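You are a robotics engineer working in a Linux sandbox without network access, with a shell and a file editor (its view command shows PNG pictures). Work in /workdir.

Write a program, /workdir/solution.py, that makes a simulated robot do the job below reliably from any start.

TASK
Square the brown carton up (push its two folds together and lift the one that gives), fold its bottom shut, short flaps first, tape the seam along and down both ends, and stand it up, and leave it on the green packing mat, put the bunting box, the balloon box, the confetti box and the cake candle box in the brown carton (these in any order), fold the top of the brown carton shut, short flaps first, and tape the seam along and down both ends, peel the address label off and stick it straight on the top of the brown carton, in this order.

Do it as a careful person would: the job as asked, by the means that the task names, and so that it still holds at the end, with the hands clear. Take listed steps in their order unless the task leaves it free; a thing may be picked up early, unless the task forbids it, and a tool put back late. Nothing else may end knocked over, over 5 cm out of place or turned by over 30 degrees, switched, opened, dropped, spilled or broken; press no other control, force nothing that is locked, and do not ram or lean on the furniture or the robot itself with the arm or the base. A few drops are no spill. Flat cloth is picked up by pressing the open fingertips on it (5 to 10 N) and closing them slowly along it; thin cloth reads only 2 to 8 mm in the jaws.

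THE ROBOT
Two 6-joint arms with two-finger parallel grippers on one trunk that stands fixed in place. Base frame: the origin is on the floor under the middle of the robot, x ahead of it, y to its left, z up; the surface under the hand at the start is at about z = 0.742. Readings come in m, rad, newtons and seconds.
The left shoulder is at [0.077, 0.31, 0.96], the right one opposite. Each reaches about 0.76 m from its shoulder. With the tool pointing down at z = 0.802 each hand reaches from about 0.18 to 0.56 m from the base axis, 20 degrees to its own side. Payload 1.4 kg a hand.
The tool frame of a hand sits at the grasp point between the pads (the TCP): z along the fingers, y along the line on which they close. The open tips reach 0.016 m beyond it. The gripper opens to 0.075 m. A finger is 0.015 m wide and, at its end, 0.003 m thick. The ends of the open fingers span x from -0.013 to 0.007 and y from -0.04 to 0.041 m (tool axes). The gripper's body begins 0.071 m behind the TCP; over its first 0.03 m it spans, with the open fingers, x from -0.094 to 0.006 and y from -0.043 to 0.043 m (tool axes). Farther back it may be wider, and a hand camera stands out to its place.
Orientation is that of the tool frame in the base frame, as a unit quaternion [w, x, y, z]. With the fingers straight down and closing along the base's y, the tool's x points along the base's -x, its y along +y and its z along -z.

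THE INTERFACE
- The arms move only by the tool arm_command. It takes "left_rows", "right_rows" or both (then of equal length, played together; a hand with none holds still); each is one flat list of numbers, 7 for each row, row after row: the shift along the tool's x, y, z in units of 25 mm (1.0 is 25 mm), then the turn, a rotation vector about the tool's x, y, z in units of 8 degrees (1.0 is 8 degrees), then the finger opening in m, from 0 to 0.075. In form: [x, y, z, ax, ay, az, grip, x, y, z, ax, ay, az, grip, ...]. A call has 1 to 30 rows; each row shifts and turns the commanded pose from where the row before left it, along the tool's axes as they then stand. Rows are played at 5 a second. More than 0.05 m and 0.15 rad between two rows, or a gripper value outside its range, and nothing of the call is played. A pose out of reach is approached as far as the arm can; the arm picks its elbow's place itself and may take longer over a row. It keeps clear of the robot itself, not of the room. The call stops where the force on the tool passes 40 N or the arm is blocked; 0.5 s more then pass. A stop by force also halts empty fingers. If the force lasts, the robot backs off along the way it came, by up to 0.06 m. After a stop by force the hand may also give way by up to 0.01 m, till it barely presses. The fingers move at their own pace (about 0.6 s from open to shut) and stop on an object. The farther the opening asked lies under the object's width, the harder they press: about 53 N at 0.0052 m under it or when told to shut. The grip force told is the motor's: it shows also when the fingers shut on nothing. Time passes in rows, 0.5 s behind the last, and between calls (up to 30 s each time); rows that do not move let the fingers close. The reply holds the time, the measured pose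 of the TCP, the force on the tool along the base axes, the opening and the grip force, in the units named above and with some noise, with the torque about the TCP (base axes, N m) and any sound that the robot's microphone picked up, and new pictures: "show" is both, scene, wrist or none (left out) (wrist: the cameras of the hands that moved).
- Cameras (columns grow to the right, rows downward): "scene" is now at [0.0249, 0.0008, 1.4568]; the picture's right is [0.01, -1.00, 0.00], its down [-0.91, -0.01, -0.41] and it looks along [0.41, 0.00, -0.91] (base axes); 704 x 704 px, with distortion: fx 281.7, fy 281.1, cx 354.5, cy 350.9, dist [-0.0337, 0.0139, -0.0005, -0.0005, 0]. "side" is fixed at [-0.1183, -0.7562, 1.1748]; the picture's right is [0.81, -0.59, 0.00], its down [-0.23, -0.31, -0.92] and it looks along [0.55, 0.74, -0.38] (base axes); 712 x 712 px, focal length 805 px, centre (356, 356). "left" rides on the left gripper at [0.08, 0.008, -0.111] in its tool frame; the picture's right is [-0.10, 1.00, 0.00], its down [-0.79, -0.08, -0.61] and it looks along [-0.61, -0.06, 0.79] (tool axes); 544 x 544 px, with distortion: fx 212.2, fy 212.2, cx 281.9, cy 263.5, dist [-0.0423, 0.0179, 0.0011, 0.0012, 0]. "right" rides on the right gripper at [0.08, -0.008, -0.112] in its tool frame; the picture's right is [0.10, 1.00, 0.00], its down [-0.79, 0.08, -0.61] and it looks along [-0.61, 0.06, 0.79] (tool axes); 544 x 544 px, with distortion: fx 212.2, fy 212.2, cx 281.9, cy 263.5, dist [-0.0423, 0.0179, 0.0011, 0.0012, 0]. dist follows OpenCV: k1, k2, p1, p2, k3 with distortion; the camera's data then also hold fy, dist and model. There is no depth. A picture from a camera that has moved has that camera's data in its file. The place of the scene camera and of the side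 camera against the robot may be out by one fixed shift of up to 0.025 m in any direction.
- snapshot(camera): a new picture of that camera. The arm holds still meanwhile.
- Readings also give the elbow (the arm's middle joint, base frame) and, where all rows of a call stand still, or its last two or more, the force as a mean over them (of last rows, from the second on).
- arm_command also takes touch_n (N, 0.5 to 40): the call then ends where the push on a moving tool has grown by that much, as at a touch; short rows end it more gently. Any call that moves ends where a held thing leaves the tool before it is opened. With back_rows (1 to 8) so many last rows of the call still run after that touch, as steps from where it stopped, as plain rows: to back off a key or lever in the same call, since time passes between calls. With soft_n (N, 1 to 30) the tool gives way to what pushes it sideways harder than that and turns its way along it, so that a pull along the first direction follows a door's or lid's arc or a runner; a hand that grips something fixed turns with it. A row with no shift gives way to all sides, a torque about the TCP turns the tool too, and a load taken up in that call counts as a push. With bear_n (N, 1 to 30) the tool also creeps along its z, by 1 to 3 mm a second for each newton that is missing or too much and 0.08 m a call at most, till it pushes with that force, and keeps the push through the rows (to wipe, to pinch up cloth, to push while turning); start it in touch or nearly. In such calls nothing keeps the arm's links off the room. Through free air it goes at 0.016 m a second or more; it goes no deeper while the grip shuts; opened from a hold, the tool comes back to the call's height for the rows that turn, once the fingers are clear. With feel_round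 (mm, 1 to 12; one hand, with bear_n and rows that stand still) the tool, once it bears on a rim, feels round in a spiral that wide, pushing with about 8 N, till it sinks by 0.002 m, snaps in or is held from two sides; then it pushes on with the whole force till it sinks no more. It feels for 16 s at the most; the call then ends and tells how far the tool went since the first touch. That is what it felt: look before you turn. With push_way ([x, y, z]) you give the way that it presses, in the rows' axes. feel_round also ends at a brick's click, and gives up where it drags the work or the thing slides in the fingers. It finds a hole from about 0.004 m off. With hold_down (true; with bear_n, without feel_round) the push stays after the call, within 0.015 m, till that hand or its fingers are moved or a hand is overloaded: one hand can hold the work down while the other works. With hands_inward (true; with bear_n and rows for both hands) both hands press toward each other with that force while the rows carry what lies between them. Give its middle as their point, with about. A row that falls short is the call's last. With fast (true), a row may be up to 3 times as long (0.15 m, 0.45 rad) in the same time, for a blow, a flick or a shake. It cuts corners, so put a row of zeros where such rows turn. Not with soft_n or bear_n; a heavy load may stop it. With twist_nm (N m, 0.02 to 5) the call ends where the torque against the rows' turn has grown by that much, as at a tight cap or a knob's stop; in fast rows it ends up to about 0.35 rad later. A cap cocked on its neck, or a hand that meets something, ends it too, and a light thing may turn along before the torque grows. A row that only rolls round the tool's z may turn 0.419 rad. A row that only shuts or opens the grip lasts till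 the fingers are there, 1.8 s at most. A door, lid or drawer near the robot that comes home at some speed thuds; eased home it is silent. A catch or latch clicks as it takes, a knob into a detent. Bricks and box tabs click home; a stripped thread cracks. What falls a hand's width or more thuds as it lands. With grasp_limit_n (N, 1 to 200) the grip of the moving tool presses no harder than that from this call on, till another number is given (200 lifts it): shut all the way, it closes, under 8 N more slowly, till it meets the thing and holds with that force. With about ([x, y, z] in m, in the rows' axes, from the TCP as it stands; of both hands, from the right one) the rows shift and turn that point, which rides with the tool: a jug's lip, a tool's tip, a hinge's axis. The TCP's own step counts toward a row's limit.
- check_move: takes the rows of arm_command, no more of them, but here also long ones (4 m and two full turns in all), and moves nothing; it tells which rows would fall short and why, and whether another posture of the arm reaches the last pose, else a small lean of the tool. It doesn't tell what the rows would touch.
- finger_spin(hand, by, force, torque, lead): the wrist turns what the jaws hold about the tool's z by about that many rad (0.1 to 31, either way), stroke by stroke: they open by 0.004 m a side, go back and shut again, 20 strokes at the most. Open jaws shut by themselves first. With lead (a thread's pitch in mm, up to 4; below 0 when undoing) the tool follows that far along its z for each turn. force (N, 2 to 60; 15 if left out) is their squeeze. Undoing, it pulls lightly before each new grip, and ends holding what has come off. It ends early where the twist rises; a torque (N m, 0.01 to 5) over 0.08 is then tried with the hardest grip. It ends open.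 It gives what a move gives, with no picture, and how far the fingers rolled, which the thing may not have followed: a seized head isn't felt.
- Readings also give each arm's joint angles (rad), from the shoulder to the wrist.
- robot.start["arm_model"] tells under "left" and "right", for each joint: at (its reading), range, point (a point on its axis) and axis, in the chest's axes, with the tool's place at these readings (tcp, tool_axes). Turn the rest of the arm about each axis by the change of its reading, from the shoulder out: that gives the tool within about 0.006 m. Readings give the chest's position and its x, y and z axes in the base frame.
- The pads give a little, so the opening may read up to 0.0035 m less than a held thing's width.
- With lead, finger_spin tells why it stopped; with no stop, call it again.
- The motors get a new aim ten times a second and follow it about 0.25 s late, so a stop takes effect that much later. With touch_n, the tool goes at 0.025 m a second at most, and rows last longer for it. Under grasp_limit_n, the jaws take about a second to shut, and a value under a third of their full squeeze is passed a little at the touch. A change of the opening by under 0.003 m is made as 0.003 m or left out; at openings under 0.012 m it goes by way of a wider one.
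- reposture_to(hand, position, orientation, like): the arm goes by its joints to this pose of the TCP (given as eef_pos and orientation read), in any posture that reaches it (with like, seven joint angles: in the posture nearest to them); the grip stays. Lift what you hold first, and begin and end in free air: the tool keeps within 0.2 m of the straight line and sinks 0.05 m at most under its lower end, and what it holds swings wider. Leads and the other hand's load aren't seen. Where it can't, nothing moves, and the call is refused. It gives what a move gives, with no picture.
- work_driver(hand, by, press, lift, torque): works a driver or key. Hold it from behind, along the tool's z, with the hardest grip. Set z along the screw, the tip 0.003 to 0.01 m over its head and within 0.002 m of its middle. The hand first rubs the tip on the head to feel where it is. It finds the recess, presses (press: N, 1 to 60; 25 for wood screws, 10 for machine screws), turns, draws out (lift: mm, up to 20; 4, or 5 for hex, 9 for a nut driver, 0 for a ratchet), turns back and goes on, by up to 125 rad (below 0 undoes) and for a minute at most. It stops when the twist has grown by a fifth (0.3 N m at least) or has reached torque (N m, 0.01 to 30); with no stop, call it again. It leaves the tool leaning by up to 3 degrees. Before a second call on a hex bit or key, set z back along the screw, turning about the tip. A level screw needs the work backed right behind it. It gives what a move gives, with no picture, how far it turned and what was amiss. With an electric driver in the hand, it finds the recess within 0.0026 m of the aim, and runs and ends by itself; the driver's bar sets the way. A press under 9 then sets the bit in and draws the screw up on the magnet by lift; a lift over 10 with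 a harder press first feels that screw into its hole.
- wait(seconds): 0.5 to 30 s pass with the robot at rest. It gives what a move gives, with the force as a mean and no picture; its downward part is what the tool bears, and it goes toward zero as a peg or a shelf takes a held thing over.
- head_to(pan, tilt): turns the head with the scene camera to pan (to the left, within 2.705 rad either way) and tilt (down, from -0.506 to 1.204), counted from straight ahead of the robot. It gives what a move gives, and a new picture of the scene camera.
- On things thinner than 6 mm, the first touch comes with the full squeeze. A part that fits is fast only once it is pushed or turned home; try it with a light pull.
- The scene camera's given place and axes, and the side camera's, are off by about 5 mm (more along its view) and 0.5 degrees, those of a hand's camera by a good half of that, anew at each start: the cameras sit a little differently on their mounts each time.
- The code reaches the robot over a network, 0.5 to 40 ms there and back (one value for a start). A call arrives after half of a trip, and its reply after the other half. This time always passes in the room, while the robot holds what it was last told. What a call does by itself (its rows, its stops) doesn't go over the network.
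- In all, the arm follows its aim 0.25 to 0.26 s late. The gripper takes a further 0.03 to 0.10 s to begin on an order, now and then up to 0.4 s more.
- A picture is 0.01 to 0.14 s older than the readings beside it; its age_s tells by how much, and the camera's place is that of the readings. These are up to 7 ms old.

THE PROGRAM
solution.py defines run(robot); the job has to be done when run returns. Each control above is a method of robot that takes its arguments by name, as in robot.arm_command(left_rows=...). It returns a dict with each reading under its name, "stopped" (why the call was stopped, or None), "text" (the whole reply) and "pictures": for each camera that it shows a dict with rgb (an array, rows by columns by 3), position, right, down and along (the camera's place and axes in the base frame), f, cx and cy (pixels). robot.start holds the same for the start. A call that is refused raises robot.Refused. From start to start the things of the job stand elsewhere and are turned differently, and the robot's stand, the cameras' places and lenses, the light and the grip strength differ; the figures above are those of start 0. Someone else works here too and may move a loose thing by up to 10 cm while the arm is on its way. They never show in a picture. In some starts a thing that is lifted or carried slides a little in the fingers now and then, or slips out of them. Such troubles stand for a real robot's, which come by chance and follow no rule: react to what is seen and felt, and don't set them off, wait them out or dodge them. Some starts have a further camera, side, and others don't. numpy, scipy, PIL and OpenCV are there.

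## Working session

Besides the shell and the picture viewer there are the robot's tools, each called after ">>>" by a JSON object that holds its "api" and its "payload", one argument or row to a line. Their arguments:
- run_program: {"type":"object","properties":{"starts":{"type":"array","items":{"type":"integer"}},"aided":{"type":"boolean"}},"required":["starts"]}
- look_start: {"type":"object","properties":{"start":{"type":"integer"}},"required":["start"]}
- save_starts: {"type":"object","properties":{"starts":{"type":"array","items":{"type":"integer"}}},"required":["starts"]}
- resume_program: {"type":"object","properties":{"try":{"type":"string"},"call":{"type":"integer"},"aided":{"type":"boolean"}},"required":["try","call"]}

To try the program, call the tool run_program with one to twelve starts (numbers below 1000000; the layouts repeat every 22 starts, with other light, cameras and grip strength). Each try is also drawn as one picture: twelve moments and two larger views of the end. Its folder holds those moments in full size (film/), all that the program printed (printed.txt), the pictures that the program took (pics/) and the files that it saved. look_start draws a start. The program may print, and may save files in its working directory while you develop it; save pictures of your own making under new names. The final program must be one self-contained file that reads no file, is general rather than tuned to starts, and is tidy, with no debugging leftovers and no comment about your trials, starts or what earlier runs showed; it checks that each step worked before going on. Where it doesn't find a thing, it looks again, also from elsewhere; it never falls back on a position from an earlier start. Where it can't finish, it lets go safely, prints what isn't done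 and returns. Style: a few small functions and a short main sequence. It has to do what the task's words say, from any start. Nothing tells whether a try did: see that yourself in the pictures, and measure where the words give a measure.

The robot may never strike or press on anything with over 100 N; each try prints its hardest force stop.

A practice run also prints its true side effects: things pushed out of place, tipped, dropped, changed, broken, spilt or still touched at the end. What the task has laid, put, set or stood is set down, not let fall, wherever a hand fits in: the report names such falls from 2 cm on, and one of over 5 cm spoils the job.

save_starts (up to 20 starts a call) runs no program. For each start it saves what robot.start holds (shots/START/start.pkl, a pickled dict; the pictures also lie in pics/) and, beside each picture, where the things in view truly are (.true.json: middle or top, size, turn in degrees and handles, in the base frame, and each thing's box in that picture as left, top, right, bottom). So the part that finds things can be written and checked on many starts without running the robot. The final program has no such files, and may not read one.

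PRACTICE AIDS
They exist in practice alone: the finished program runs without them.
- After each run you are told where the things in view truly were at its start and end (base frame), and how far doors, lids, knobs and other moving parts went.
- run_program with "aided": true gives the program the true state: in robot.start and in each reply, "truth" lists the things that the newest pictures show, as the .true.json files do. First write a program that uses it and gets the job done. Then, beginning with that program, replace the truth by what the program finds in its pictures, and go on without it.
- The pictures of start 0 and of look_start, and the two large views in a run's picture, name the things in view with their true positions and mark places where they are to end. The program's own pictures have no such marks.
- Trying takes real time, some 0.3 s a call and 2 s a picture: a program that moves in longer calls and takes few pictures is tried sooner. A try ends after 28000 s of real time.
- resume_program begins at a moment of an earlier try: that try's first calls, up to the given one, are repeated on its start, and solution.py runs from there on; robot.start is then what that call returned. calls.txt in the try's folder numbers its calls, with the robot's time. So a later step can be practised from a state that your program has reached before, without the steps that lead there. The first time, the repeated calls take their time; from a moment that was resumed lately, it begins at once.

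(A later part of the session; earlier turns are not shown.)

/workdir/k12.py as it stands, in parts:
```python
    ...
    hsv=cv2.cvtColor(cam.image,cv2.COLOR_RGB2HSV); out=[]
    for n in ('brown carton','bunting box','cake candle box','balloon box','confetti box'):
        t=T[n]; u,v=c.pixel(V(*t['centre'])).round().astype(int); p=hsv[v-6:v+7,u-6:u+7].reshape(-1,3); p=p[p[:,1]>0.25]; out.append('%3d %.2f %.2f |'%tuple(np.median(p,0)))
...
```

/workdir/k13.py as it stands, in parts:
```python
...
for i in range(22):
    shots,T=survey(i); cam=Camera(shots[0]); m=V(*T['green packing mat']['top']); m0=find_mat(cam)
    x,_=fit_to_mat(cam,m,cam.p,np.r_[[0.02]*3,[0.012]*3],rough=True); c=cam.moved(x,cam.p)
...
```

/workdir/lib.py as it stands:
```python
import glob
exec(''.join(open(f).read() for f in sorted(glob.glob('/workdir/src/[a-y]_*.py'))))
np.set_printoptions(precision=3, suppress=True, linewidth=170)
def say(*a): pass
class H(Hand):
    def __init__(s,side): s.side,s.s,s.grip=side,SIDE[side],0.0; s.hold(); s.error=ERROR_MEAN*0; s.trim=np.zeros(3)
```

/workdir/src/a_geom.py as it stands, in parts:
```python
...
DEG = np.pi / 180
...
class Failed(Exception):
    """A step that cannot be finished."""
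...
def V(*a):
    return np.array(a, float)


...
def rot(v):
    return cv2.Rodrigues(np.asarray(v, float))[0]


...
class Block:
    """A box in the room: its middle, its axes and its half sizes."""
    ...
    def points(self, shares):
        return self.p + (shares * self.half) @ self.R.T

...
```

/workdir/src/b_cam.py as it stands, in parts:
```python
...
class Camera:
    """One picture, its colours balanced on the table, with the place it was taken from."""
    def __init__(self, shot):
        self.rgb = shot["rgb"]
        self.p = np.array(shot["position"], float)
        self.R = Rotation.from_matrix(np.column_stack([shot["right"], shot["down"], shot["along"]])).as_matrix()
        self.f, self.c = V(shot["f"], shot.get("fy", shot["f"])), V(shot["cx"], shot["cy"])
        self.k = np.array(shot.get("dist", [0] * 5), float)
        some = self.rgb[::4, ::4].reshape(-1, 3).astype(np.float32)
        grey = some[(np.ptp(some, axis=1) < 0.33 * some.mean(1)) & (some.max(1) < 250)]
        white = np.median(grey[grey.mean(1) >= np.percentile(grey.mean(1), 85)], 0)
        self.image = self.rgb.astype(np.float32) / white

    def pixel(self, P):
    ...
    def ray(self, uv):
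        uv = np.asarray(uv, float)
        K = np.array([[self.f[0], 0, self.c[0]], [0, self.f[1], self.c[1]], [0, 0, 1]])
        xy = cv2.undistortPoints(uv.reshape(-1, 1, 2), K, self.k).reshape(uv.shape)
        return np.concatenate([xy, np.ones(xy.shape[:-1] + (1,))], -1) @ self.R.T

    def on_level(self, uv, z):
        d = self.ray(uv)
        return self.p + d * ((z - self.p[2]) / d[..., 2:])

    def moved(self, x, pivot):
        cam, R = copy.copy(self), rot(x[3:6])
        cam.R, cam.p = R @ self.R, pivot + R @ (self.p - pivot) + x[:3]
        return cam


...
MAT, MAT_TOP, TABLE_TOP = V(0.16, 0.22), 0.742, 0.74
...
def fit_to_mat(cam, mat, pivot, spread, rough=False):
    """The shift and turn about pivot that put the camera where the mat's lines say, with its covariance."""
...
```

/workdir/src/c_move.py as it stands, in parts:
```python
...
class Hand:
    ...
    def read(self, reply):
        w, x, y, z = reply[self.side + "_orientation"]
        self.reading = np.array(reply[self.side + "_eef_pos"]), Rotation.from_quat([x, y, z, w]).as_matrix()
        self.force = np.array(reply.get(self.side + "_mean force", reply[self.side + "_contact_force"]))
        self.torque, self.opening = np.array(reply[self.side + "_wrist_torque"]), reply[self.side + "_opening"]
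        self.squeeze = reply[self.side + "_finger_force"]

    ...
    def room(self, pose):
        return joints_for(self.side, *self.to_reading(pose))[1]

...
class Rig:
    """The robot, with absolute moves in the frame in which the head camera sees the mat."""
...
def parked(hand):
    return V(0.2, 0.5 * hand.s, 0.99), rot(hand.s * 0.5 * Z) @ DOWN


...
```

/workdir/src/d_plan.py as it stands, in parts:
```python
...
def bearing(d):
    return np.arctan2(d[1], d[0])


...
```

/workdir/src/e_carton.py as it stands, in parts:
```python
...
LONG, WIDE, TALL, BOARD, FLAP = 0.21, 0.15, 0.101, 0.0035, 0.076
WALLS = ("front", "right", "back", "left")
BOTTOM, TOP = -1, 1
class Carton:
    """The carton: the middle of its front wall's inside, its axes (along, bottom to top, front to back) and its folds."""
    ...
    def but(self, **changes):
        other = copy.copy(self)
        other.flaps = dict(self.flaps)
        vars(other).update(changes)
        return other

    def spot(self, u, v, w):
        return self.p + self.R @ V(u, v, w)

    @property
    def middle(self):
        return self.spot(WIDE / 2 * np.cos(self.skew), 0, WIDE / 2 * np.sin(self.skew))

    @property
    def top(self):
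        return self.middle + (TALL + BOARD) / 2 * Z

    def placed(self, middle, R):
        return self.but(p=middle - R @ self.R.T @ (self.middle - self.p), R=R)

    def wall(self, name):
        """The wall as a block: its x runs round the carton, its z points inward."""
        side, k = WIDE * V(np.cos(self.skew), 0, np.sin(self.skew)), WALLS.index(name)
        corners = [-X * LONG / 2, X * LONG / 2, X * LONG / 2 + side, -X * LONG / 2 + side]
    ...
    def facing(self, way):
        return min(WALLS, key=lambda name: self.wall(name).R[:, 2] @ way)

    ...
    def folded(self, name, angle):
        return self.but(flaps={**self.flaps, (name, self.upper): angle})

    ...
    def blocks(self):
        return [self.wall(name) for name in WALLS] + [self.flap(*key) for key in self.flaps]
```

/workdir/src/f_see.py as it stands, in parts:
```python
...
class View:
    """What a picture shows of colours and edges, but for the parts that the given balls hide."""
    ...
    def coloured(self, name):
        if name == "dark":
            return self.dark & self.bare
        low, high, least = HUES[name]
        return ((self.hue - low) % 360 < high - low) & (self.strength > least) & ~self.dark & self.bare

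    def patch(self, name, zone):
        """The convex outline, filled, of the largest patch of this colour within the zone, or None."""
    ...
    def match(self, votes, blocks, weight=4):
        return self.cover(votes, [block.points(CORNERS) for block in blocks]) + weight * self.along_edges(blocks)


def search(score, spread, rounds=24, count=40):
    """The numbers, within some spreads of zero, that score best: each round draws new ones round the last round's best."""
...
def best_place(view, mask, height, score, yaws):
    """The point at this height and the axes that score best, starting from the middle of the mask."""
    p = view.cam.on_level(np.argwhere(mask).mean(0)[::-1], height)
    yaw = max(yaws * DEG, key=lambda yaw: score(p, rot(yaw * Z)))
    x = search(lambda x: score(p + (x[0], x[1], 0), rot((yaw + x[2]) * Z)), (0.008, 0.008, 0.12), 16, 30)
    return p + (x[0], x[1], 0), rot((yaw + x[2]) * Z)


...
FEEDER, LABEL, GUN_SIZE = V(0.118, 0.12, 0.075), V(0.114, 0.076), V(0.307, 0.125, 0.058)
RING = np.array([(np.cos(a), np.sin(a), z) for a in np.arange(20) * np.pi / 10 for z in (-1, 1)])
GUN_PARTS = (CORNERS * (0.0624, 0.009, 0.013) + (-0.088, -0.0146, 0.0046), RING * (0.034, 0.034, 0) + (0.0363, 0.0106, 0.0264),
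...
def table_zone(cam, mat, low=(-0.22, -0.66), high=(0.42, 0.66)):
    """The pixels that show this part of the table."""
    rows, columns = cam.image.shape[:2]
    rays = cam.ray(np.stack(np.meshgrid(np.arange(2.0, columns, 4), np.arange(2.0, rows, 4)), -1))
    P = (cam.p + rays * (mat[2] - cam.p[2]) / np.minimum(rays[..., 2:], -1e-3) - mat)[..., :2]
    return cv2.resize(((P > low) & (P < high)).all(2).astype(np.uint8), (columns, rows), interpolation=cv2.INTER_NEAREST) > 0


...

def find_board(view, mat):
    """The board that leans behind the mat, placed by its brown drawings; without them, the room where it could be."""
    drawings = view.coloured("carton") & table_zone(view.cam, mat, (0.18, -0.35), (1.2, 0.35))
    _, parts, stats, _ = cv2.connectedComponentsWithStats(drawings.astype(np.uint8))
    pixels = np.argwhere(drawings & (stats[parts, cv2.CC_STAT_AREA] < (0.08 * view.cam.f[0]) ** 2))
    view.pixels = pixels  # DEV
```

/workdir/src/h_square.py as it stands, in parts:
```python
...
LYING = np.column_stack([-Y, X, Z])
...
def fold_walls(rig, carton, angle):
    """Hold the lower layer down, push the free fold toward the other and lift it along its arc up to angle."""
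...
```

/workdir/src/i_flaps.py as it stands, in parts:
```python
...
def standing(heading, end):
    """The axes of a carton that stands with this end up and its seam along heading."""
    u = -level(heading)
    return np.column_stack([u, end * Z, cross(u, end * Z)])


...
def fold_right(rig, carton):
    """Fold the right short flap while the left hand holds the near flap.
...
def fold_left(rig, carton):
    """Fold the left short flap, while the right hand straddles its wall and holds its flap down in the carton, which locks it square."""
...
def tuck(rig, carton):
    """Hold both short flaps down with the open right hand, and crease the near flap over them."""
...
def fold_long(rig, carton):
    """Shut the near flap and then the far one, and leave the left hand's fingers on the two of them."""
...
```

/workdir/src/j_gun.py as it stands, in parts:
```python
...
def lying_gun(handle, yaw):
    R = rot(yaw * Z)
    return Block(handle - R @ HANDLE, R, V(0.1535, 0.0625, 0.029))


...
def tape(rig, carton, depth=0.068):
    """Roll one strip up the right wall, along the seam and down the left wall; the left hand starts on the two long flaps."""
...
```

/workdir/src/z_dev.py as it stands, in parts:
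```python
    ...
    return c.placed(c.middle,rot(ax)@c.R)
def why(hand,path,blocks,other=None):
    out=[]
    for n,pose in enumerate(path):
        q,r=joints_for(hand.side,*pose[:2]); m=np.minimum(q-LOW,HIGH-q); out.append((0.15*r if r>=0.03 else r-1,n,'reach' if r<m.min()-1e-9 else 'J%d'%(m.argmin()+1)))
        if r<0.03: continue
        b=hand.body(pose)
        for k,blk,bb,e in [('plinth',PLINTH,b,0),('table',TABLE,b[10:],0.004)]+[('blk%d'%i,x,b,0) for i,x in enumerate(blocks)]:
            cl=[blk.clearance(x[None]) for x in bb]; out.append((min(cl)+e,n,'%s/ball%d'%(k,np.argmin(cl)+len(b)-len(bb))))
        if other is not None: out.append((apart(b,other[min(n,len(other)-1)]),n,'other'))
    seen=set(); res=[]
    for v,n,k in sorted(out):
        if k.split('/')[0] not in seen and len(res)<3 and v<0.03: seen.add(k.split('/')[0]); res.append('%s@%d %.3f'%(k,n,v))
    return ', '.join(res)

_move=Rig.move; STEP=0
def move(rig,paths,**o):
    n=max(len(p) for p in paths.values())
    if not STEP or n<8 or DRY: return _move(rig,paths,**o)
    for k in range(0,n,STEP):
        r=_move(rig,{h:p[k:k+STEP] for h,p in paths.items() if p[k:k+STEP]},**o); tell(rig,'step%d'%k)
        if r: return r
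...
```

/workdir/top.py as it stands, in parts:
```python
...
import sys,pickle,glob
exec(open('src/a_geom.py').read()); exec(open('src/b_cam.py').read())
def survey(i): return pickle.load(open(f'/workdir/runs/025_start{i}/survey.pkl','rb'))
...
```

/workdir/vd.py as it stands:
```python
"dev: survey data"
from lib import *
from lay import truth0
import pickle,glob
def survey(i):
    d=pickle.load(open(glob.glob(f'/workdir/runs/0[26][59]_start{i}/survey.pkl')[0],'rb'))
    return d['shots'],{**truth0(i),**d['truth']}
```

View /workdir/v/m1.png

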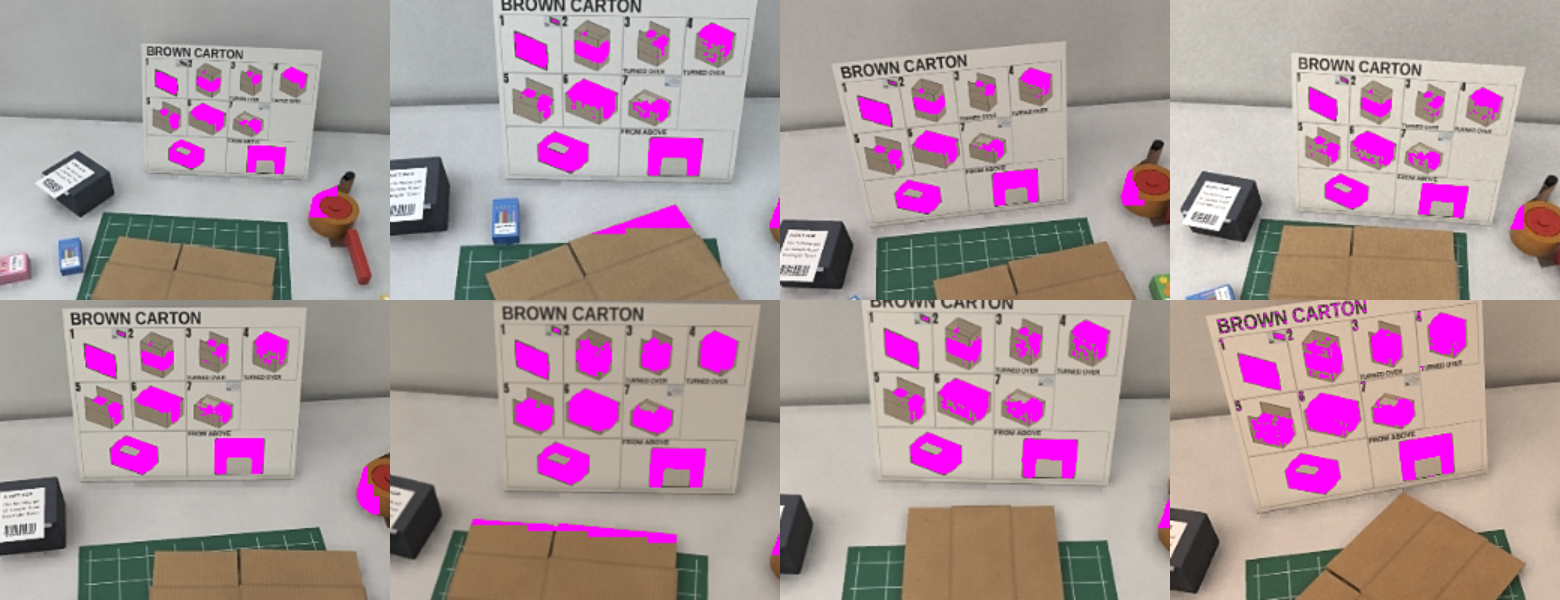

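```bash
cd /workdir && python3 - <<'E'
s=open('src/b_cam.py').read()
a=s.index("        grey = some["); b=s.index("        self.image =")
s=s[:a]+'''        grey = some[(np.ptp(some, axis=1) < 0.45 * some.mean(1)) & (some.max(1) < 252)]
        white = np.median(grey[grey.min(1) >= np.percentile(grey.min(1), 85)], 0)
'''+s[b:]
open('src/b_cam.py','w').write(s)
s=open('src/f_see.py').read()
s=s[:s.index("def find_board")]+'''def find_board(view, mat):
    """The board that leans behind the mat, placed by its brown drawings; without them, the room where it could be."""
    brown = view.coloured("carton") & (view.strength > 0.27)
    _, parts, stats, _ = cv2.connectedComponentsWithStats(brown.astype(np.uint8))
    elsewhere = np.unique(parts[~table_zone(view.cam, mat, (0.165, -0.42), (1.2, 0.5)) | cv2.dilate(view.coloured("red").astype(np.uint8), np.ones((5, 5))) > 0])
    pixels = np.argwhere(~np.isin(parts, elsewhere) & (stats[parts, cv2.CC_STAT_AREA] > 30))[:, ::-1] * 1.0
    R, foot, width = rot(BOARD_LEAN * Y), mat + V(0.175, 0, 0), 0.26
    if len(pixels) > 300:
        foot[0] = np.percentile(view.cam.on_level(pixels, TABLE_TOP + 0.017)[:, 0], 0.5) - 0.012
        rays = view.cam.ray(pixels)
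        across = view.cam.p[1] + rays[:, 1] * ((foot - view.cam.p) @ R[:, 0]) / (rays @ R[:, 0])
        foot[1], width = np.percentile(across, (1, 99)).mean(), 0.21
    return Block(foot + R @ V(0.01, 0, 0.15), R, V(0.01, width, 0.15))


def fit_carton(view, guess, flaps, unknown, far=False):
    """The carton near guess that fits the picture best, with these flaps free to bend; with far, it may be well off."""
    votes, rigid = view.votes(view.coloured("carton"), unknown | view.dark), guess.rigid
    spread = np.r_[V(0.05, 0.05, 0.3) if far else V(0.008, 0.008, 0.05), 0.14 * (not rigid), [0.2] * len(flaps)]

    def varied(x):
        bent = {key: min(guess.flaps[key] + angle, 92 * DEG) for key, angle in zip(flaps, x[4:])}
        carton = guess.but(skew=max(guess.skew + x[3], 2 * DEG), flaps={**guess.flaps, **bent})
        return carton.placed(V(*(guess.middle[:2] + x[:2]), carton.middle[2]), rot(x[2] * Z) @ guess.R)

    def score(x):
        return view.match(votes, varied(x).blocks()) - 6 * np.square(x / np.maximum(spread, 1e-6))[3:].sum()

    return varied(search(score, spread, 30, 40))
'''
s=s.replace("RING = np.array(","BOARD_LEAN = 30 * DEG\nRING = np.array(")
open('src/f_see.py','w').write(s)
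s=open('src/e_carton.py').read()
s=s.replace('''    @property
    def upper(self):''','''    @property
    def rigid(self):
        """Whether shut flaps at one end keep it square."""
        return any(min(self.flaps[wall, end] for wall in WALLS) > 85 * DEG for end in (BOTTOM, TOP))

    @property
    def upper(self):''')
open('src/e_carton.py','w').write(s)
E
cat > k14.py <<'E'
from vd import *
for i in range(22):
    shots,T=survey(i); cam=Camera(shots[0]); m=V(*T['green packing mat']['top'])
    x,_=fit_to_mat(cam,m,cam.p,np.r_[[0.02]*3,[0.012]*3],rough=True); c=cam.moved(x,cam.p); v=View(c)
    if i==7:
        u,w=cam.pixel(m+V(0.25,0,0.12)).astype(int); u,w=c.pixel(m+V(0.25,0,0.12)).astype(int)
        px=lambda a,b:V(u-130+(a-1170)/1.5,w-100+b/1.5)
        print([c.on_level(px(*p),z) for p,z in (((1295,210),0.742),((1495,225),0.742),((1291,54),1.006),((1525,66),1.006))])
    b=find_board(v,m); t=T['brown carton']; a=t['yaw']*DEG; true=Carton(V(*t['centre'][:2],MAT_TOP+BOARD),rot(a*Z))
    mask=v.patch('carton',table_zone(c,m,(-0.3,-0.3),(0.25,0.3))); votes=v.votes(v.coloured('carton'))
    p,R=best_place(v,mask,true.middle[2],lambda p,R:v.match(votes,true.placed(p,R).blocks()),np.arange(-150,30,10))
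    print(i,'foot',(b.points(V(-1,0,-1))-m)[:2],b.half[1],((p-true.middle)*1000).round(1),'%.1f'%((bearing(R[:,0])-a)/DEG))
E
time python3 k14.py
```

```text
0 foot [ 0.207 -0.066] 0.21 [2.6 1.  0. ] -0.1
1 foot [ 0.316 -0.142] 0.21 [2.6 0.9 0. ] -0.0
2 foot [ 0.283 -0.185] 0.21 [ 2.7 -0.2  0. ] -0.6
3 foot [ 0.211 -0.026] 0.21 [1.7 0.3 0. ] -0.6
4 foot [ 0.309 -0.064] 0.21 [0.8 0.5 0. ] -0.6
5 foot [ 0.288 -0.067] 0.21 [2. 1. 0.] -0.4
6 foot [0.195 0.03 ] 0.21 [2.  0.6 0. ] -0.4
[array([0.623, 0.198, 0.742]), array([ 0.621, -0.233,  0.742]), array([0.764, 0.194, 1.006]), array([ 0.768, -0.224,  1.006])]
7 foot [ 0.18  -0.061] 0.21 [ 2.7 -0.1  0. ] -0.6
8 foot [ 0.237 -0.02 ] 0.21 [ 3.2 -0.1  0. ] 0.2
9 foot [ 0.233 -0.008] 0.21 [2.5 0.5 0. ] -0.4
10 foot [ 0.255 -0.052] 0.21 [3.8 0.5 0. ] 0.4
11 foot [0.287 0.044] 0.21 [1.4 0.2 0. ] 0.2
12 foot [ 0.303 -0.011] 0.21 [1.5 0.1 0. ] -0.5
13 foot [ 0.298 -0.076] 0.21 [2.  0.9 0. ] -0.7
14 foot [ 0.276 -0.078] 0.21 [ 1.8 -0.4  0. ] -0.3
15 foot [ 0.244 -0.028] 0.21 [ 1.5 -0.5  0. ] -0.4
16 foot [0.29  0.001] 0.21 [ 3. -0.  0.] -0.2
17 foot [ 0.28 -0.04] 0.21 [2.9 0.4 0. ] 0.3
18 foot [ 0.26  -0.114] 0.21 [ 2.3 -0.6  0. ] 0.2
19 foot [0.269 0.003] 0.21 [1.7 0.7 0. ] -0.4
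20 foot [ 0.245 -0.012] 0.21 [ 2.  -0.2  0. ] -0.4
21 foot [ 0.309 -0.141] 0.21 [2.7 0.9 0. ] 0.4
real	0m27.661s
user	0m26.763s
sys	0m0.357s
```

```bash
cd /workdir && sed -i 's/^BOARD_LEAN = 30/BOARD_LEAN = 28/; s/np.percentile(across, (1, 99)).mean(), 0.21$/np.percentile(across, (1, 99)).mean(), 0.22/' src/f_see.py && cat > scan.py <<'E'
"dev: kinematic feasibility of the steps"
import lib
from lib import *
NOTES=[]
def _say(*a):
    if a[0].strip() in('choose',): NOTES.append((float(a[2]),a[1][0]+':'+str(a[-1]).split(',')[0]))
    if a[0].strip() in('stow',): NOTES.append((float(a[2]),str(a[3]).split(',')[0]+'|'+a[5].split(',')[0]))
lib.say=_say; lib.tell=lambda *a,**k:None; lib.NAMES=()
src=open('/workdir/src/z_dev.py').read(); exec(src[src.index('def why('):src.index('_move=Rig')],lib.__dict__)
class Dry(Rig):
    routes=False
    def __init__(s,mat):
        s.left,s.right=s.hands=[H('left'),H('right')]; s.mat=V(*mat); s.things={}
        for h in s.hands: h.aim=h.reading=parked(h); h.opening=0.003; h.force=np.zeros(3)
    def play(s,tracks,**o):
        for h,t in tracks.items(): h.aim=h.reading=t[-1][0]; h.grip=h.opening=t[-1][1]
    def travel(s,h,goal,blocks=()):
        if s.routes: return Rig.travel(s,h,goal,blocks)
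        if h.room(goal[:2])<0: raise Failed('travel goal')
        h.aim=h.reading=goal[:2]; h.grip=goal[2]
    def settle(s,poses,**k): s.move({h:[p] for h,p in poses.items()})
_ch=lib.choose_hand
def choose_hand(rig,ways,blocks,hands,enough=0.025):
    n=len(NOTES)
    try: return _ch(rig,ways,blocks,hands,enough)
    finally: best=max(NOTES[n:]); del NOTES[n:]; NOTES.append(best)
lib.choose_hand=choose_hand
def trial(f):
    NOTES.clear()
    try: f()
    except Failed as e: return '   X %-14s'%(min(NOTES)[1].split()[0] if NOTES and min(NOTES)[0]<-0.01 else str(e)[2:16])
    m=min(NOTES); return '%4d %-14s'%(m[0]*1000,(m[1].split() or [''])[0][:14] if m[0]<0.006 else '')
def stand(x,y,psi,end):
    c=Carton(V(0,0,0),LYING,90*DEG)
    if end==TOP:
        for w in WALLS: c.flaps[w,BOTTOM]=90*DEG
    else: c.flaps['back',BOTTOM]=-31*DEG
    return c.placed(V(x,y,0.8685 if end==BOTTOM else 0.794),standing(psi*DEG,end))
def table(title,f,xs,ys):
    from multiprocessing import Pool
    global _f; _f=f
    with Pool(os.cpu_count()) as p: r=p.map(_one,[(x,y) for x in xs for y in ys])
    print('##',title,' y=',ys)
    for n,x in enumerate(xs): print('%.3f'%x,*r[n*len(ys):(n+1)*len(ys)])
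import os
def _one(a): return trial(lambda:_f(*a))
E
cat > k15.py <<'E'
from scan import *
M=(0.485,0,0.742)
def flat(x,y,skew):
    c=Carton(V(x,y,MAT_TOP+BOARD),LYING,skew*DEG); c.flaps['back',BOTTOM]=-32*DEG; return c
table('fold1',lambda x,y:fold_walls(Dry(M),flat(x,y,2),88*DEG),(0.46,0.48,0.5,0.52),(0.0,0.03,0.06,0.09,0.125,0.16))
table('fold2',lambda x,y:fold_walls(Dry(M),flat(x,y,31),135*DEG),(0.46,0.48,0.5,0.52),(-0.06,-0.03,0,0.03,0.06,0.09))
def close(c):
    rig=Dry(M); fold_right(rig,c); c=c.folded(c.facing(-c.seam),72*DEG); fold_left(rig,c); c=c.folded(c.facing(c.seam),72*DEG); c=tuck(rig,c); c=fold_long(rig,c)
    rig.things['gun']=lying_gun(V(0.47,-0.38,0.765),-85*DEG); tape(rig,c,0.05)
for end in (BOTTOM,TOP):
  for psi in (95,105,115):
    table('close %d psi %d'%(end,psi),lambda x,y:close(stand(x,y,psi,end)),(0.44,0.47,0.5,0.535),(-0.08,-0.05,-0.02,0.01))
E
nproc; time python3 k15.py
```

```text
2
## fold1  y= (0.0, 0.03, 0.06, 0.09, 0.125, 0.16)
0.460   -2 l:plinth/ball2   -2 l:plinth/ball2   -2 l:plinth/ball2   -2 l:plinth/ball2   -2 l:plinth/ball2   -2 l:plinth/ball2
0.480   10                  10                  10                  10                  10                  10               
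0.500   26                  26                  26                  26                  26                  26               
0.520   28                  28                  28                  28                  28                  28               
## fold2  y= (-0.06, -0.03, 0, 0.03, 0.06, 0.09)
0.460   -1 l:plinth/ball2   -1 l:plinth/ball2   -1 l:plinth/ball2   -1 l:plinth/ball2   -1 l:plinth/ball2   -1 l:plinth/ball2
0.480   12                  12                  12                  12                  12                  11               
0.500   28                  28                  28                  28                  28                  28               
0.520   28                  28                  28                  28                  28                  28               
## close -1 psi 95  y= (-0.08, -0.05, -0.02, 0.01)
0.440   -5 r:blk0/ball8@1    6                   X r:reach@6         X r:reach@0     
0.470   -5 r:blk0/ball8@1    X move of the ri    X r:reach@0         X r:reach@0     
0.500   -5 r:blk0/ball8@1    X r:reach@0         X r:reach@0         X r:reach@0     
0.535    X r:reach@0         X r:reach@0         X r:J4@0            X move of the ri
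## close -1 psi 105  y= (-0.08, -0.05, -0.02, 0.01)
0.440   -5 r:blk0/ball8@1   -5 r:blk0/ball8@1   -5 r:blk0/ball8@1   -5 r:blk0/ball8@1
0.470   -6 r:blk0/ball8@9   -5 r:blk0/ball8@1    X r:reach@0         X r:reach@0     
0.500   -6 r:blk0/ball8@9    X r:reach@0         X r:reach@0         X r:reach@0     
0.535    X r:reach@0         X r:reach@0         X r:reach@0         X r:reach@0     
## close -1 psi 115  y= (-0.08, -0.05, -0.02, 0.01)
0.440   -6 r:blk0/ball8@9   -6 r:blk0/ball8@9   -6 r:blk0/ball8@9   -5 r:blk0/ball8@1
0.470   -6 r:blk0/ball8@9   -6 r:blk0/ball8@9    X r:reach@0         X r:reach@0     
0.500   -6 r:blk0/ball8@9    X r:reach@0         X r:reach@0         X r:reach@0     
0.535    X r:J4@0            X r:J4@0            X r:reach@0         X r:reach@0     
## close 1 psi 95  y= (-0.08, -0.05, -0.02, 0.01)
0.440    6                   6                   X r:reach@6         X r:reach@6     
0.470    6                   6                   X r:reach@6         X r:reach@6     
0.500    6                   X r:reach@6         X r:reach@6         X r:reach@0     
0.535    X move of the ri    X r:reach@0         X r:reach@0         X r:reach@0     
## close 1 psi 105  y= (-0.08, -0.05, -0.02, 0.01)
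0.440   -5 r:blk1/ball8@1   -5 r:blk1/ball8@1    6                   6               
0.470   -5 r:blk1/ball8@1   -5 r:blk1/ball8@1    6                   5 r:reach@6     
0.500   -5 r:blk1/ball8@1   -5 r:blk1/ball8@1   -5 r:blk1/ball8@1    X move of the ri
0.535   -5 r:blk1/ball8@1    X r:reach@0         X r:reach@0         X r:reach@0     
## close 1 psi 115  y= (-0.08, -0.05, -0.02, 0.01)
0.440   -6 r:blk1/ball8@9   -5 r:blk1/ball8@1   -5 r:blk1/ball8@1   -5 r:blk1/ball8@1
0.470   -6 r:blk1/ball8@9   -6 r:blk1/ball8@9   -5 r:blk1/ball8@1   -5 r:blk1/ball8@1
0.500   -6 r:blk1/ball8@9   -6 r:blk1/ball8@9   -6 r:blk1/ball8@9    X r:reach@0     
0.535   -6 r:blk1/ball8@9    X r:reach@0         X r:reach@0         X r:reach@0     
real	0m17.460s
user	0m31.614s
sys	0m0.264s
```

```bash
cd /workdir; ls; wc -l src/*.py; cat build.sh; cat src/a_geom.py src/b_cam.py
```

```text
D7.pkl
__pycache__
a1.py
a2.py
b1.py
build.sh
dev.py
dry.py
e1.py
e10.py
e11.py
e12.py
e13.py
e14.py
e15.py
e16.py
e17.py
e18.py
e19.py
e2.py
e20.py
e21.py
e22.py
e23.py
e24.py
e25.py
e26.py
e27.py
e28.py
e29.py
e3.py
e30.py
e31.py
e32.py
e33.py
e34.py
e35.py
e4.py
e5.py
e6.py
e7.py
e8.py
e9.py
g1.py
k1.py
k10.py
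k11.py
k12.py
k13.py
k14.py
k15.py
k2.py
k3.py
k4.py
k5.py
k6.py
k7.py
k8.py
k9.py
kin.py
last.sh
lay.py
lib.py
lib0.py
mont.py
p1.py
pics
runs
scan.py
shots
solution.py
src
start0
t1.py
tgrid.py
tools_montage.py
top.py
v
vd.py
vis0.py
  163 src/a_geom.py
  125 src/b_cam.py
  220 src/c_move.py
  135 src/d_plan.py
   88 src/e_carton.py
  188 src/f_see.py
   52 src/g_handle.py
  113 src/h_square.py
  120 src/i_flaps.py
  108 src/j_gun.py
   69 src/k_boxes.py
   70 src/l_label.py
  144 src/z_dev.py
 1595 total
#!/bin/bash
cd /workdir; cat src/[a-y]_*.py src/z_dev.py $1 > solution.py; python3 -m py_compile solution.py
import contextlib
import copy
import heapq
from itertools import product

import cv2
import numpy as np
from scipy.optimize import least_squares
from scipy.spatial.transform import Rotation

DEG = np.pi / 180
SIDE = {"left": 1, "right": -1}
OPEN, TIP = 0.075, 0.016


class Failed(Exception):
    """A step that cannot be finished."""


# ---------------------------------------------------------------- geometry

def V(*a):
    return np.array(a, float)


X, Y, Z = np.eye(3)
DOWN = np.diag([-1.0, 1.0, -1.0])


def unit(v):
    return np.asarray(v, float) / np.linalg.norm(v)


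def cross(a, b):
    if a.ndim > 1 or b.ndim > 1:
        return np.cross(a, b)
    return V(a[1] * b[2] - a[2] * b[1], a[2] * b[0] - a[0] * b[2], a[0] * b[1] - a[1] * b[0])


def rot(v):
    return cv2.Rodrigues(np.asarray(v, float))[0]


def rotvec(R):
    return Rotation.from_matrix(R).as_rotvec()


def wrap(a, period=2 * np.pi):
    return (a + period / 2) % period - period / 2


def frame(z, x):
    """The tool axes with the fingers along z and the camera's side toward x."""
    z = unit(z)
    x = unit(x - z * (x @ z))
    return np.column_stack([x, cross(z, x), z])


def between(a, b, t):
    return a[0] + (b[0] - a[0]) * t, a[1] @ rot(rotvec(a[1].T @ b[1]) * t)


# ---------------------------------------------------------------- arm kinematics

LOW = V(-2.583, -1.536, 0.035, -1.536, 0.035, -2.059)
HIGH = V(2.583, 2.059, 3.054, 1.536, 3.107, 2.059)
UPPER, FORE = 0.264, np.hypot(0.245, 0.06)
GIVE = 1 / V(340, 380, 300, 13.8, 14.2, 10.8)
FLEX = V(0.001, 0.001, 0.001, 0.011, 0.007, 0.007)
CAMERA = V(0.08, 0, -0.111)


def shoulder(side):
    return V(0.06, 0.3 * SIDE[side], 0.96)


def joints_for(side, p, R):
    """The six joint angles for a tool pose, and the room left to the nearest limit."""
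    w = p - 0.1662 * R[:, 2] - 0.044 * R[:, 0] - shoulder(side)
    yaw = np.arctan2(w[1], w[0])
    A = rot(-yaw * Z) @ R
    swing, pitch = np.arcsin(np.clip(A[1, 2], -1, 1)), np.arctan2(-A[2, 2], A[0, 2])
    B = rot(-swing * Z) @ rot(-pitch * Y) @ A
    r, z = np.hypot(w[0], w[1]) - 0.02 - 0.074 * np.cos(pitch), w[2] + 0.074 * np.sin(pitch)
    d = np.hypot(r, z)
    lift = np.arctan2(r, z) - np.arccos(np.clip((UPPER**2 + d * d - FORE**2) / (2 * UPPER * d), -1, 1))
    fore = np.arctan2(UPPER * np.cos(lift) - z, r - UPPER * np.sin(lift)) + np.arctan2(0.06, 0.245)
    q = V(yaw, lift, fore - lift + np.pi / 2, pitch - fore, swing + np.pi / 2, np.arctan2(B[2, 1], B[1, 1]))
    return q, min((q - LOW).min(), (HIGH - q).min(), (0.511 - d) * 8)


def chain(side, q):
    """The tool's pose for six joint angles, with a point on each joint's axis and the axes."""
    links = [(Z, 0, 0.02 * X), (Y, 0, UPPER * Z), (Y, np.pi / 2, V(0.245, 0, 0.06)),
             (Y, 0, 0.074 * X), (Z, np.pi / 2, 0 * X), (X, 0, 0 * X)]
    p, R, points, axes = shoulder(side), np.eye(3), [], []
    for angle, (axis, zero, link) in zip(q, links):
        points.append(p)
        axes.append(R @ axis)
        R = R @ rot(axis * (angle - zero))
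        p = p + R @ link
    R = R @ rot(Y * np.pi / 2)
    return p + R @ V(0.044, 0, 0.1662), R, np.array(points), np.array(axes)


def error_terms(side, p, R):
    """How joint offsets, sag, the arm's seat and the camera's seat each shift and turn the tool."""
    _, _, P, A = chain(side, joints_for(side, p, R)[0])
    J = np.vstack([cross(A, p - P).T, A.T])
    masses = [((P[1] + P[2]) / 2, 1.0, 1), ((P[2] + P[3]) / 2, 0.9, 2), (P[4], 0.5, 3), (P[4] + R[:, 2] * 0.06, 0.8, 5)]
    load = [sum(cross(c - P[i], -9.8 * m * Z) @ A[i] for c, m, k in masses if k >= i) for i in range(6)]
    seat, lens = np.eye(6), np.kron(np.eye(2), R)
    seat[:3, 3:] = cross(np.eye(3), p - P[0]).T
    lens[:3, 3:] = cross(R.T, -R @ CAMERA).T
    return np.hstack([J, (J * load)[:, 1:5], seat, lens])


ERROR_MEAN = np.r_[np.zeros(6), 0.001, 0.0, 0.011, 0.007, np.zeros(12)]
ERROR_SPREAD = np.r_[0.015, 0.015, 0.02, 0.03, 0.03, 0.03, 0.001, 0.001, 0.004, 0.006,
                     0.012, 0.012, 0.004, 0.01, 0.01, 0.012, [0.002] * 3, [0.005] * 3]


# ---------------------------------------------------------------- the room that an arm takes

FINGER = np.array([(0, 0.002, 0.013, 0.004), (-0.004, 0.003, 0, 0.007), (0, 0.005, -0.02, 0.007), (-0.025, 0.005, -0.02, 0.007),
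                   (-0.002, 0.008, -0.04, 0.009), (-0.045, 0.008, -0.04, 0.009), (-0.002, 0.015, -0.057, 0.009),
                   (-0.045, 0.015, -0.057, 0.009), (-0.087, 0.015, -0.057, 0.009)])
PALM = np.array([(x, y, -0.074, 0.013) for x in (-0.005, -0.045, -0.085) for y in (-0.031, 0, 0.031)]
                + [(-0.044, 0, z, 0.031) for z in (-0.1, -0.13, -0.165)]
                + [(0.015, 0, -0.122, 0.008), (0.045, 0, -0.122, 0.008), (0.087, 0, -0.12, 0.019)])


def balls(side, pose, opening=0.0):
    """Balls (x, y, z, radius) that fill the hand and the arm; the first two are the fingertips."""
    p, R = pose
    fingers = np.stack([(FINGER + [0, opening / 2, 0, 0]) * [1, s, 1, 1] for s in (1, -1)], 1).reshape(-1, 4)
    hand = np.vstack([fingers, PALM])
    _, _, P, A = chain(side, joints_for(side, p, R)[0])
    arm = [(*(P[4] + A[4] * 0.06), 0.04), (*(P[4] + (P[3] - P[4]) * 0.6), 0.036), (*P[3], 0.04), (*P[2], 0.05)]
    bend = P[2] + cross(unit(P[3] - P[2]), A[2]) * 0.06
    arm += [(*(bend + (P[3] - bend) * t), 0.036) for t in (0.1, 0.3, 0.5, 0.7, 0.85)]
    return np.vstack([np.column_stack([p + hand[:, :3] @ R.T, hand[:, 3]]), arm])


CORNERS = np.array(list(product((-1.0, 1.0), repeat=3)))


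class Block:
    """A box in the room: its middle, its axes and its half sizes."""

    def __init__(self, p, R, half):
        self.p, self.R, self.half = np.asarray(p, float), R, np.asarray(half, float)

    def points(self, shares):
        return self.p + (shares * self.half) @ self.R.T

    def clearance(self, balls):
        d = abs((balls[:, :3] - self.p) @ self.R) - self.half
        return (np.linalg.norm(np.maximum(d, 0), axis=1) + np.minimum(d.max(1), 0) - balls[:, 3]).min()


PLINTH = Block(V(0.04, 0, 0.816), np.eye(3), V(0.12, 0.45, 0.05))
TABLE = Block(V(0.6, 0, 0.64), np.eye(3), V(0.5, 1, 0.1))


# ---------------------------------------------------------------- cameras

class Camera:
    """One picture, its colours balanced on the table, with the place it was taken from."""

    def __init__(self, shot):
        self.rgb = shot["rgb"]
        self.p = np.array(shot["position"], float)
        self.R = Rotation.from_matrix(np.column_stack([shot["right"], shot["down"], shot["along"]])).as_matrix()
        self.f, self.c = V(shot["f"], shot.get("fy", shot["f"])), V(shot["cx"], shot["cy"])
        self.k = np.array(shot.get("dist", [0] * 5), float)
        some = self.rgb[::4, ::4].reshape(-1, 3).astype(np.float32)
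        grey = some[(np.ptp(some, axis=1) < 0.45 * some.mean(1)) & (some.max(1) < 252)]
        white = np.median(grey[grey.min(1) >= np.percentile(grey.min(1), 85)], 0)
        self.image = self.rgb.astype(np.float32) / white

    def pixel(self, P):
        Q = (np.asarray(P, float) - self.p) @ self.R
        depth = np.maximum(Q[..., 2], 1e-3)
        x, y = np.clip(Q[..., 0] / depth, -3, 3), np.clip(Q[..., 1] / depth, -3, 3)
        k, r = self.k, x * x + y * y
        g = 1 + r * (k[0] + r * (k[1] + r * k[4]))
        return np.stack([x * g + 2 * k[2] * x * y + k[3] * (r + 2 * x * x),
                         y * g + k[2] * (r + 2 * y * y) + 2 * k[3] * x * y], -1) * self.f + self.c

    def ray(self, uv):
        uv = np.asarray(uv, float)
        K = np.array([[self.f[0], 0, self.c[0]], [0, self.f[1], self.c[1]], [0, 0, 1]])
        xy = cv2.undistortPoints(uv.reshape(-1, 1, 2), K, self.k).reshape(uv.shape)
        return np.concatenate([xy, np.ones(xy.shape[:-1] + (1,))], -1) @ self.R.T

    def on_level(self, uv, z):
        d = self.ray(uv)
        return self.p + d * ((z - self.p[2]) / d[..., 2:])

    def moved(self, x, pivot):
        cam, R = copy.copy(self), rot(x[3:6])
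        cam.R, cam.p = R @ self.R, pivot + R @ (self.p - pivot) + x[:3]
        return cam


def sample(image, uv):
    """The image's values at these pixels; nan outside it."""
    flat = uv.reshape(len(uv), -1, 2).astype(np.float32)
    out = cv2.remap(image, flat[..., 0], flat[..., 1], cv2.INTER_LINEAR, borderValue=(np.nan,) * 4)
    return out.reshape(uv.shape[:-1] + image.shape[2:])


# ---------------------------------------------------------------- the mat as a measuring grid

MAT, MAT_TOP, TABLE_TOP = V(0.16, 0.22), 0.742, 0.74


def mat_green(image):
    r, g, b = np.moveaxis(cv2.blur(image, (3, 3)), -1, 0)
    return (g > 1.2 * r) & (g > 0.98 * b) & (b > 0.92 * r) & (g > 0.14) & (g < 0.75)


def mat_marks(step=0.0125):
    """Points on the mat's printed lines and on its rim, their normals, and which are on the rim."""
    xs, ys = np.arange(-0.1375, 0.14, step), np.arange(-0.1875, 0.19, step)
    marks = [(x, y, 0, 1, 0) for y in np.arange(-4, 5) * 0.05 for x in xs if abs(x % 0.05 - 0.025) > 0.006]
    marks += [(x, y, 1, 0, 0) for x in np.arange(-2.5, 3) * 0.05 for y in ys if abs(wrap(y, 0.05)) > 0.006]
    for s in (1, -1):
        marks += [(x, s * MAT[1], 0, s, 1) for x in np.arange(-0.15, 0.151, step)]
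        marks += [(s * MAT[0], y, s, 0, 1) for y in np.arange(-0.2125, 0.213, step)]
    m = np.array(marks)
    return m[:, :2] @ [X, Y], m[:, 2:4] @ [X, Y], m[:, 4] > 0


def rough_mat_fit(cam, mat, pivot, green, spread):
    """The shift and turn of the camera that bring green inside the mat's rim and white outside it."""
    white = cv2.erode((cam.image.min(2) > 0.7).astype(np.uint8), np.ones((7, 7)))

    def rays(mask):
        d = cam.ray(np.argwhere(mask[::5, ::5] > 0)[:, ::-1] * 5.0) if mask[::5, ::5].any() else np.zeros((0, 3))
        d = d[d[:, 2] < -0.3]
        P = cam.p + d * ((mat[2] - cam.p[2]) / d[:, 2:]) - mat
        return d[(abs(P[:, :2]) < MAT + 0.08).all(1)]

    inside, outside = rays(cv2.erode(green, np.ones((3, 3)))), rays(white)
    d, sign = np.vstack([inside, outside]), np.r_[np.ones(len(inside)), -np.ones(len(outside))]

    def misfit(x):
        p, e = cam.moved(x, pivot).p, d @ rot(x[3:]).T
        P = p + e * ((mat[2] - p[2]) / e[:, 2:]) - mat
        return np.r_[np.maximum(0, sign * (abs(P[:, :2]) - MAT).max(1) + 0.003) / 0.008, 2 * x / spread]

    return least_squares(misfit, np.zeros(6), loss="cauchy", x_scale=spread, max_nfev=25).x


def fit_to_mat(cam, mat, pivot, spread, rough=False):
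    """The shift and turn about pivot that put the camera where the mat's lines say, with its covariance."""
    marks, normals, rim = mat_marks()
    green, light = mat_green(cam.image).astype(np.float32), np.ascontiguousarray(cam.image[..., 0])
    x = rough_mat_fit(cam, mat, pivot, green, spread) if rough else np.zeros(6)
    for reach in (0.018, 0.012, 0.007, 0.005):
        now, t, k = cam.moved(x, pivot), np.arange(-reach - 0.006, reach + 0.00601, 0.0005), 12
        uv = now.pixel(mat + marks[:, None] + normals[:, None] * t[:, None])
        lum, on = cv2.blur(sample(light, uv), (3, 1)), sample(green, uv) > 0.5
        before, after = lum[:, :-2 * k], lum[:, 2 * k:]
        line = (lum[:, k:-k] - np.maximum(before, after)) * (on[:, :-2 * k] & on[:, 2 * k:])
        edge = (lum[:, k + 2:2 - k] - lum[:, k - 2:-k - 2]) * (on[:, :-2 * k] & (after > 0.6)) * 1.5
        score = cv2.blur(np.nan_to_num(np.where(rim[:, None], edge, line)), (3, 1))
        best = score.argmax(1)
        i = np.flatnonzero((score.max(1) > 0.06) & (best > 0) & (best < score.shape[1] - 1)
                           & ((mat + marks - now.p) @ now.R[:, 2] > 0.04))
        if len(i) < 30:
            return None
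        a, b, c = (score[i, best[i] + n] for n in (-1, 0, 1))
        found = t[best[i] + k] + 0.00025 * (a - c) / np.minimum(a - 2 * b + c, -1e-6)
        d = (mat + marks[i] + normals[i] * found[:, None] - now.p) @ now.R
        weight = np.minimum(np.linalg.norm(uv[i, -1] - uv[i, 0], axis=1) / np.ptp(t), 1200) / (100 * reach)

        def misfit(x):
            there = cam.moved(x, pivot)
            e = d @ there.R.T
            P = there.p + e * ((mat[2] - there.p[2]) / e[:, 2:]) - mat
            return np.r_[((P - marks[i]) * normals[i]).sum(1) * weight, x / spread]

        fit = least_squares(misfit, x, loss="cauchy", x_scale=spread)
        x = fit.x
    return (x, np.linalg.inv(fit.jac.T @ fit.jac)) if np.median(abs(fit.fun[:-6])) < 0.8 else None
```

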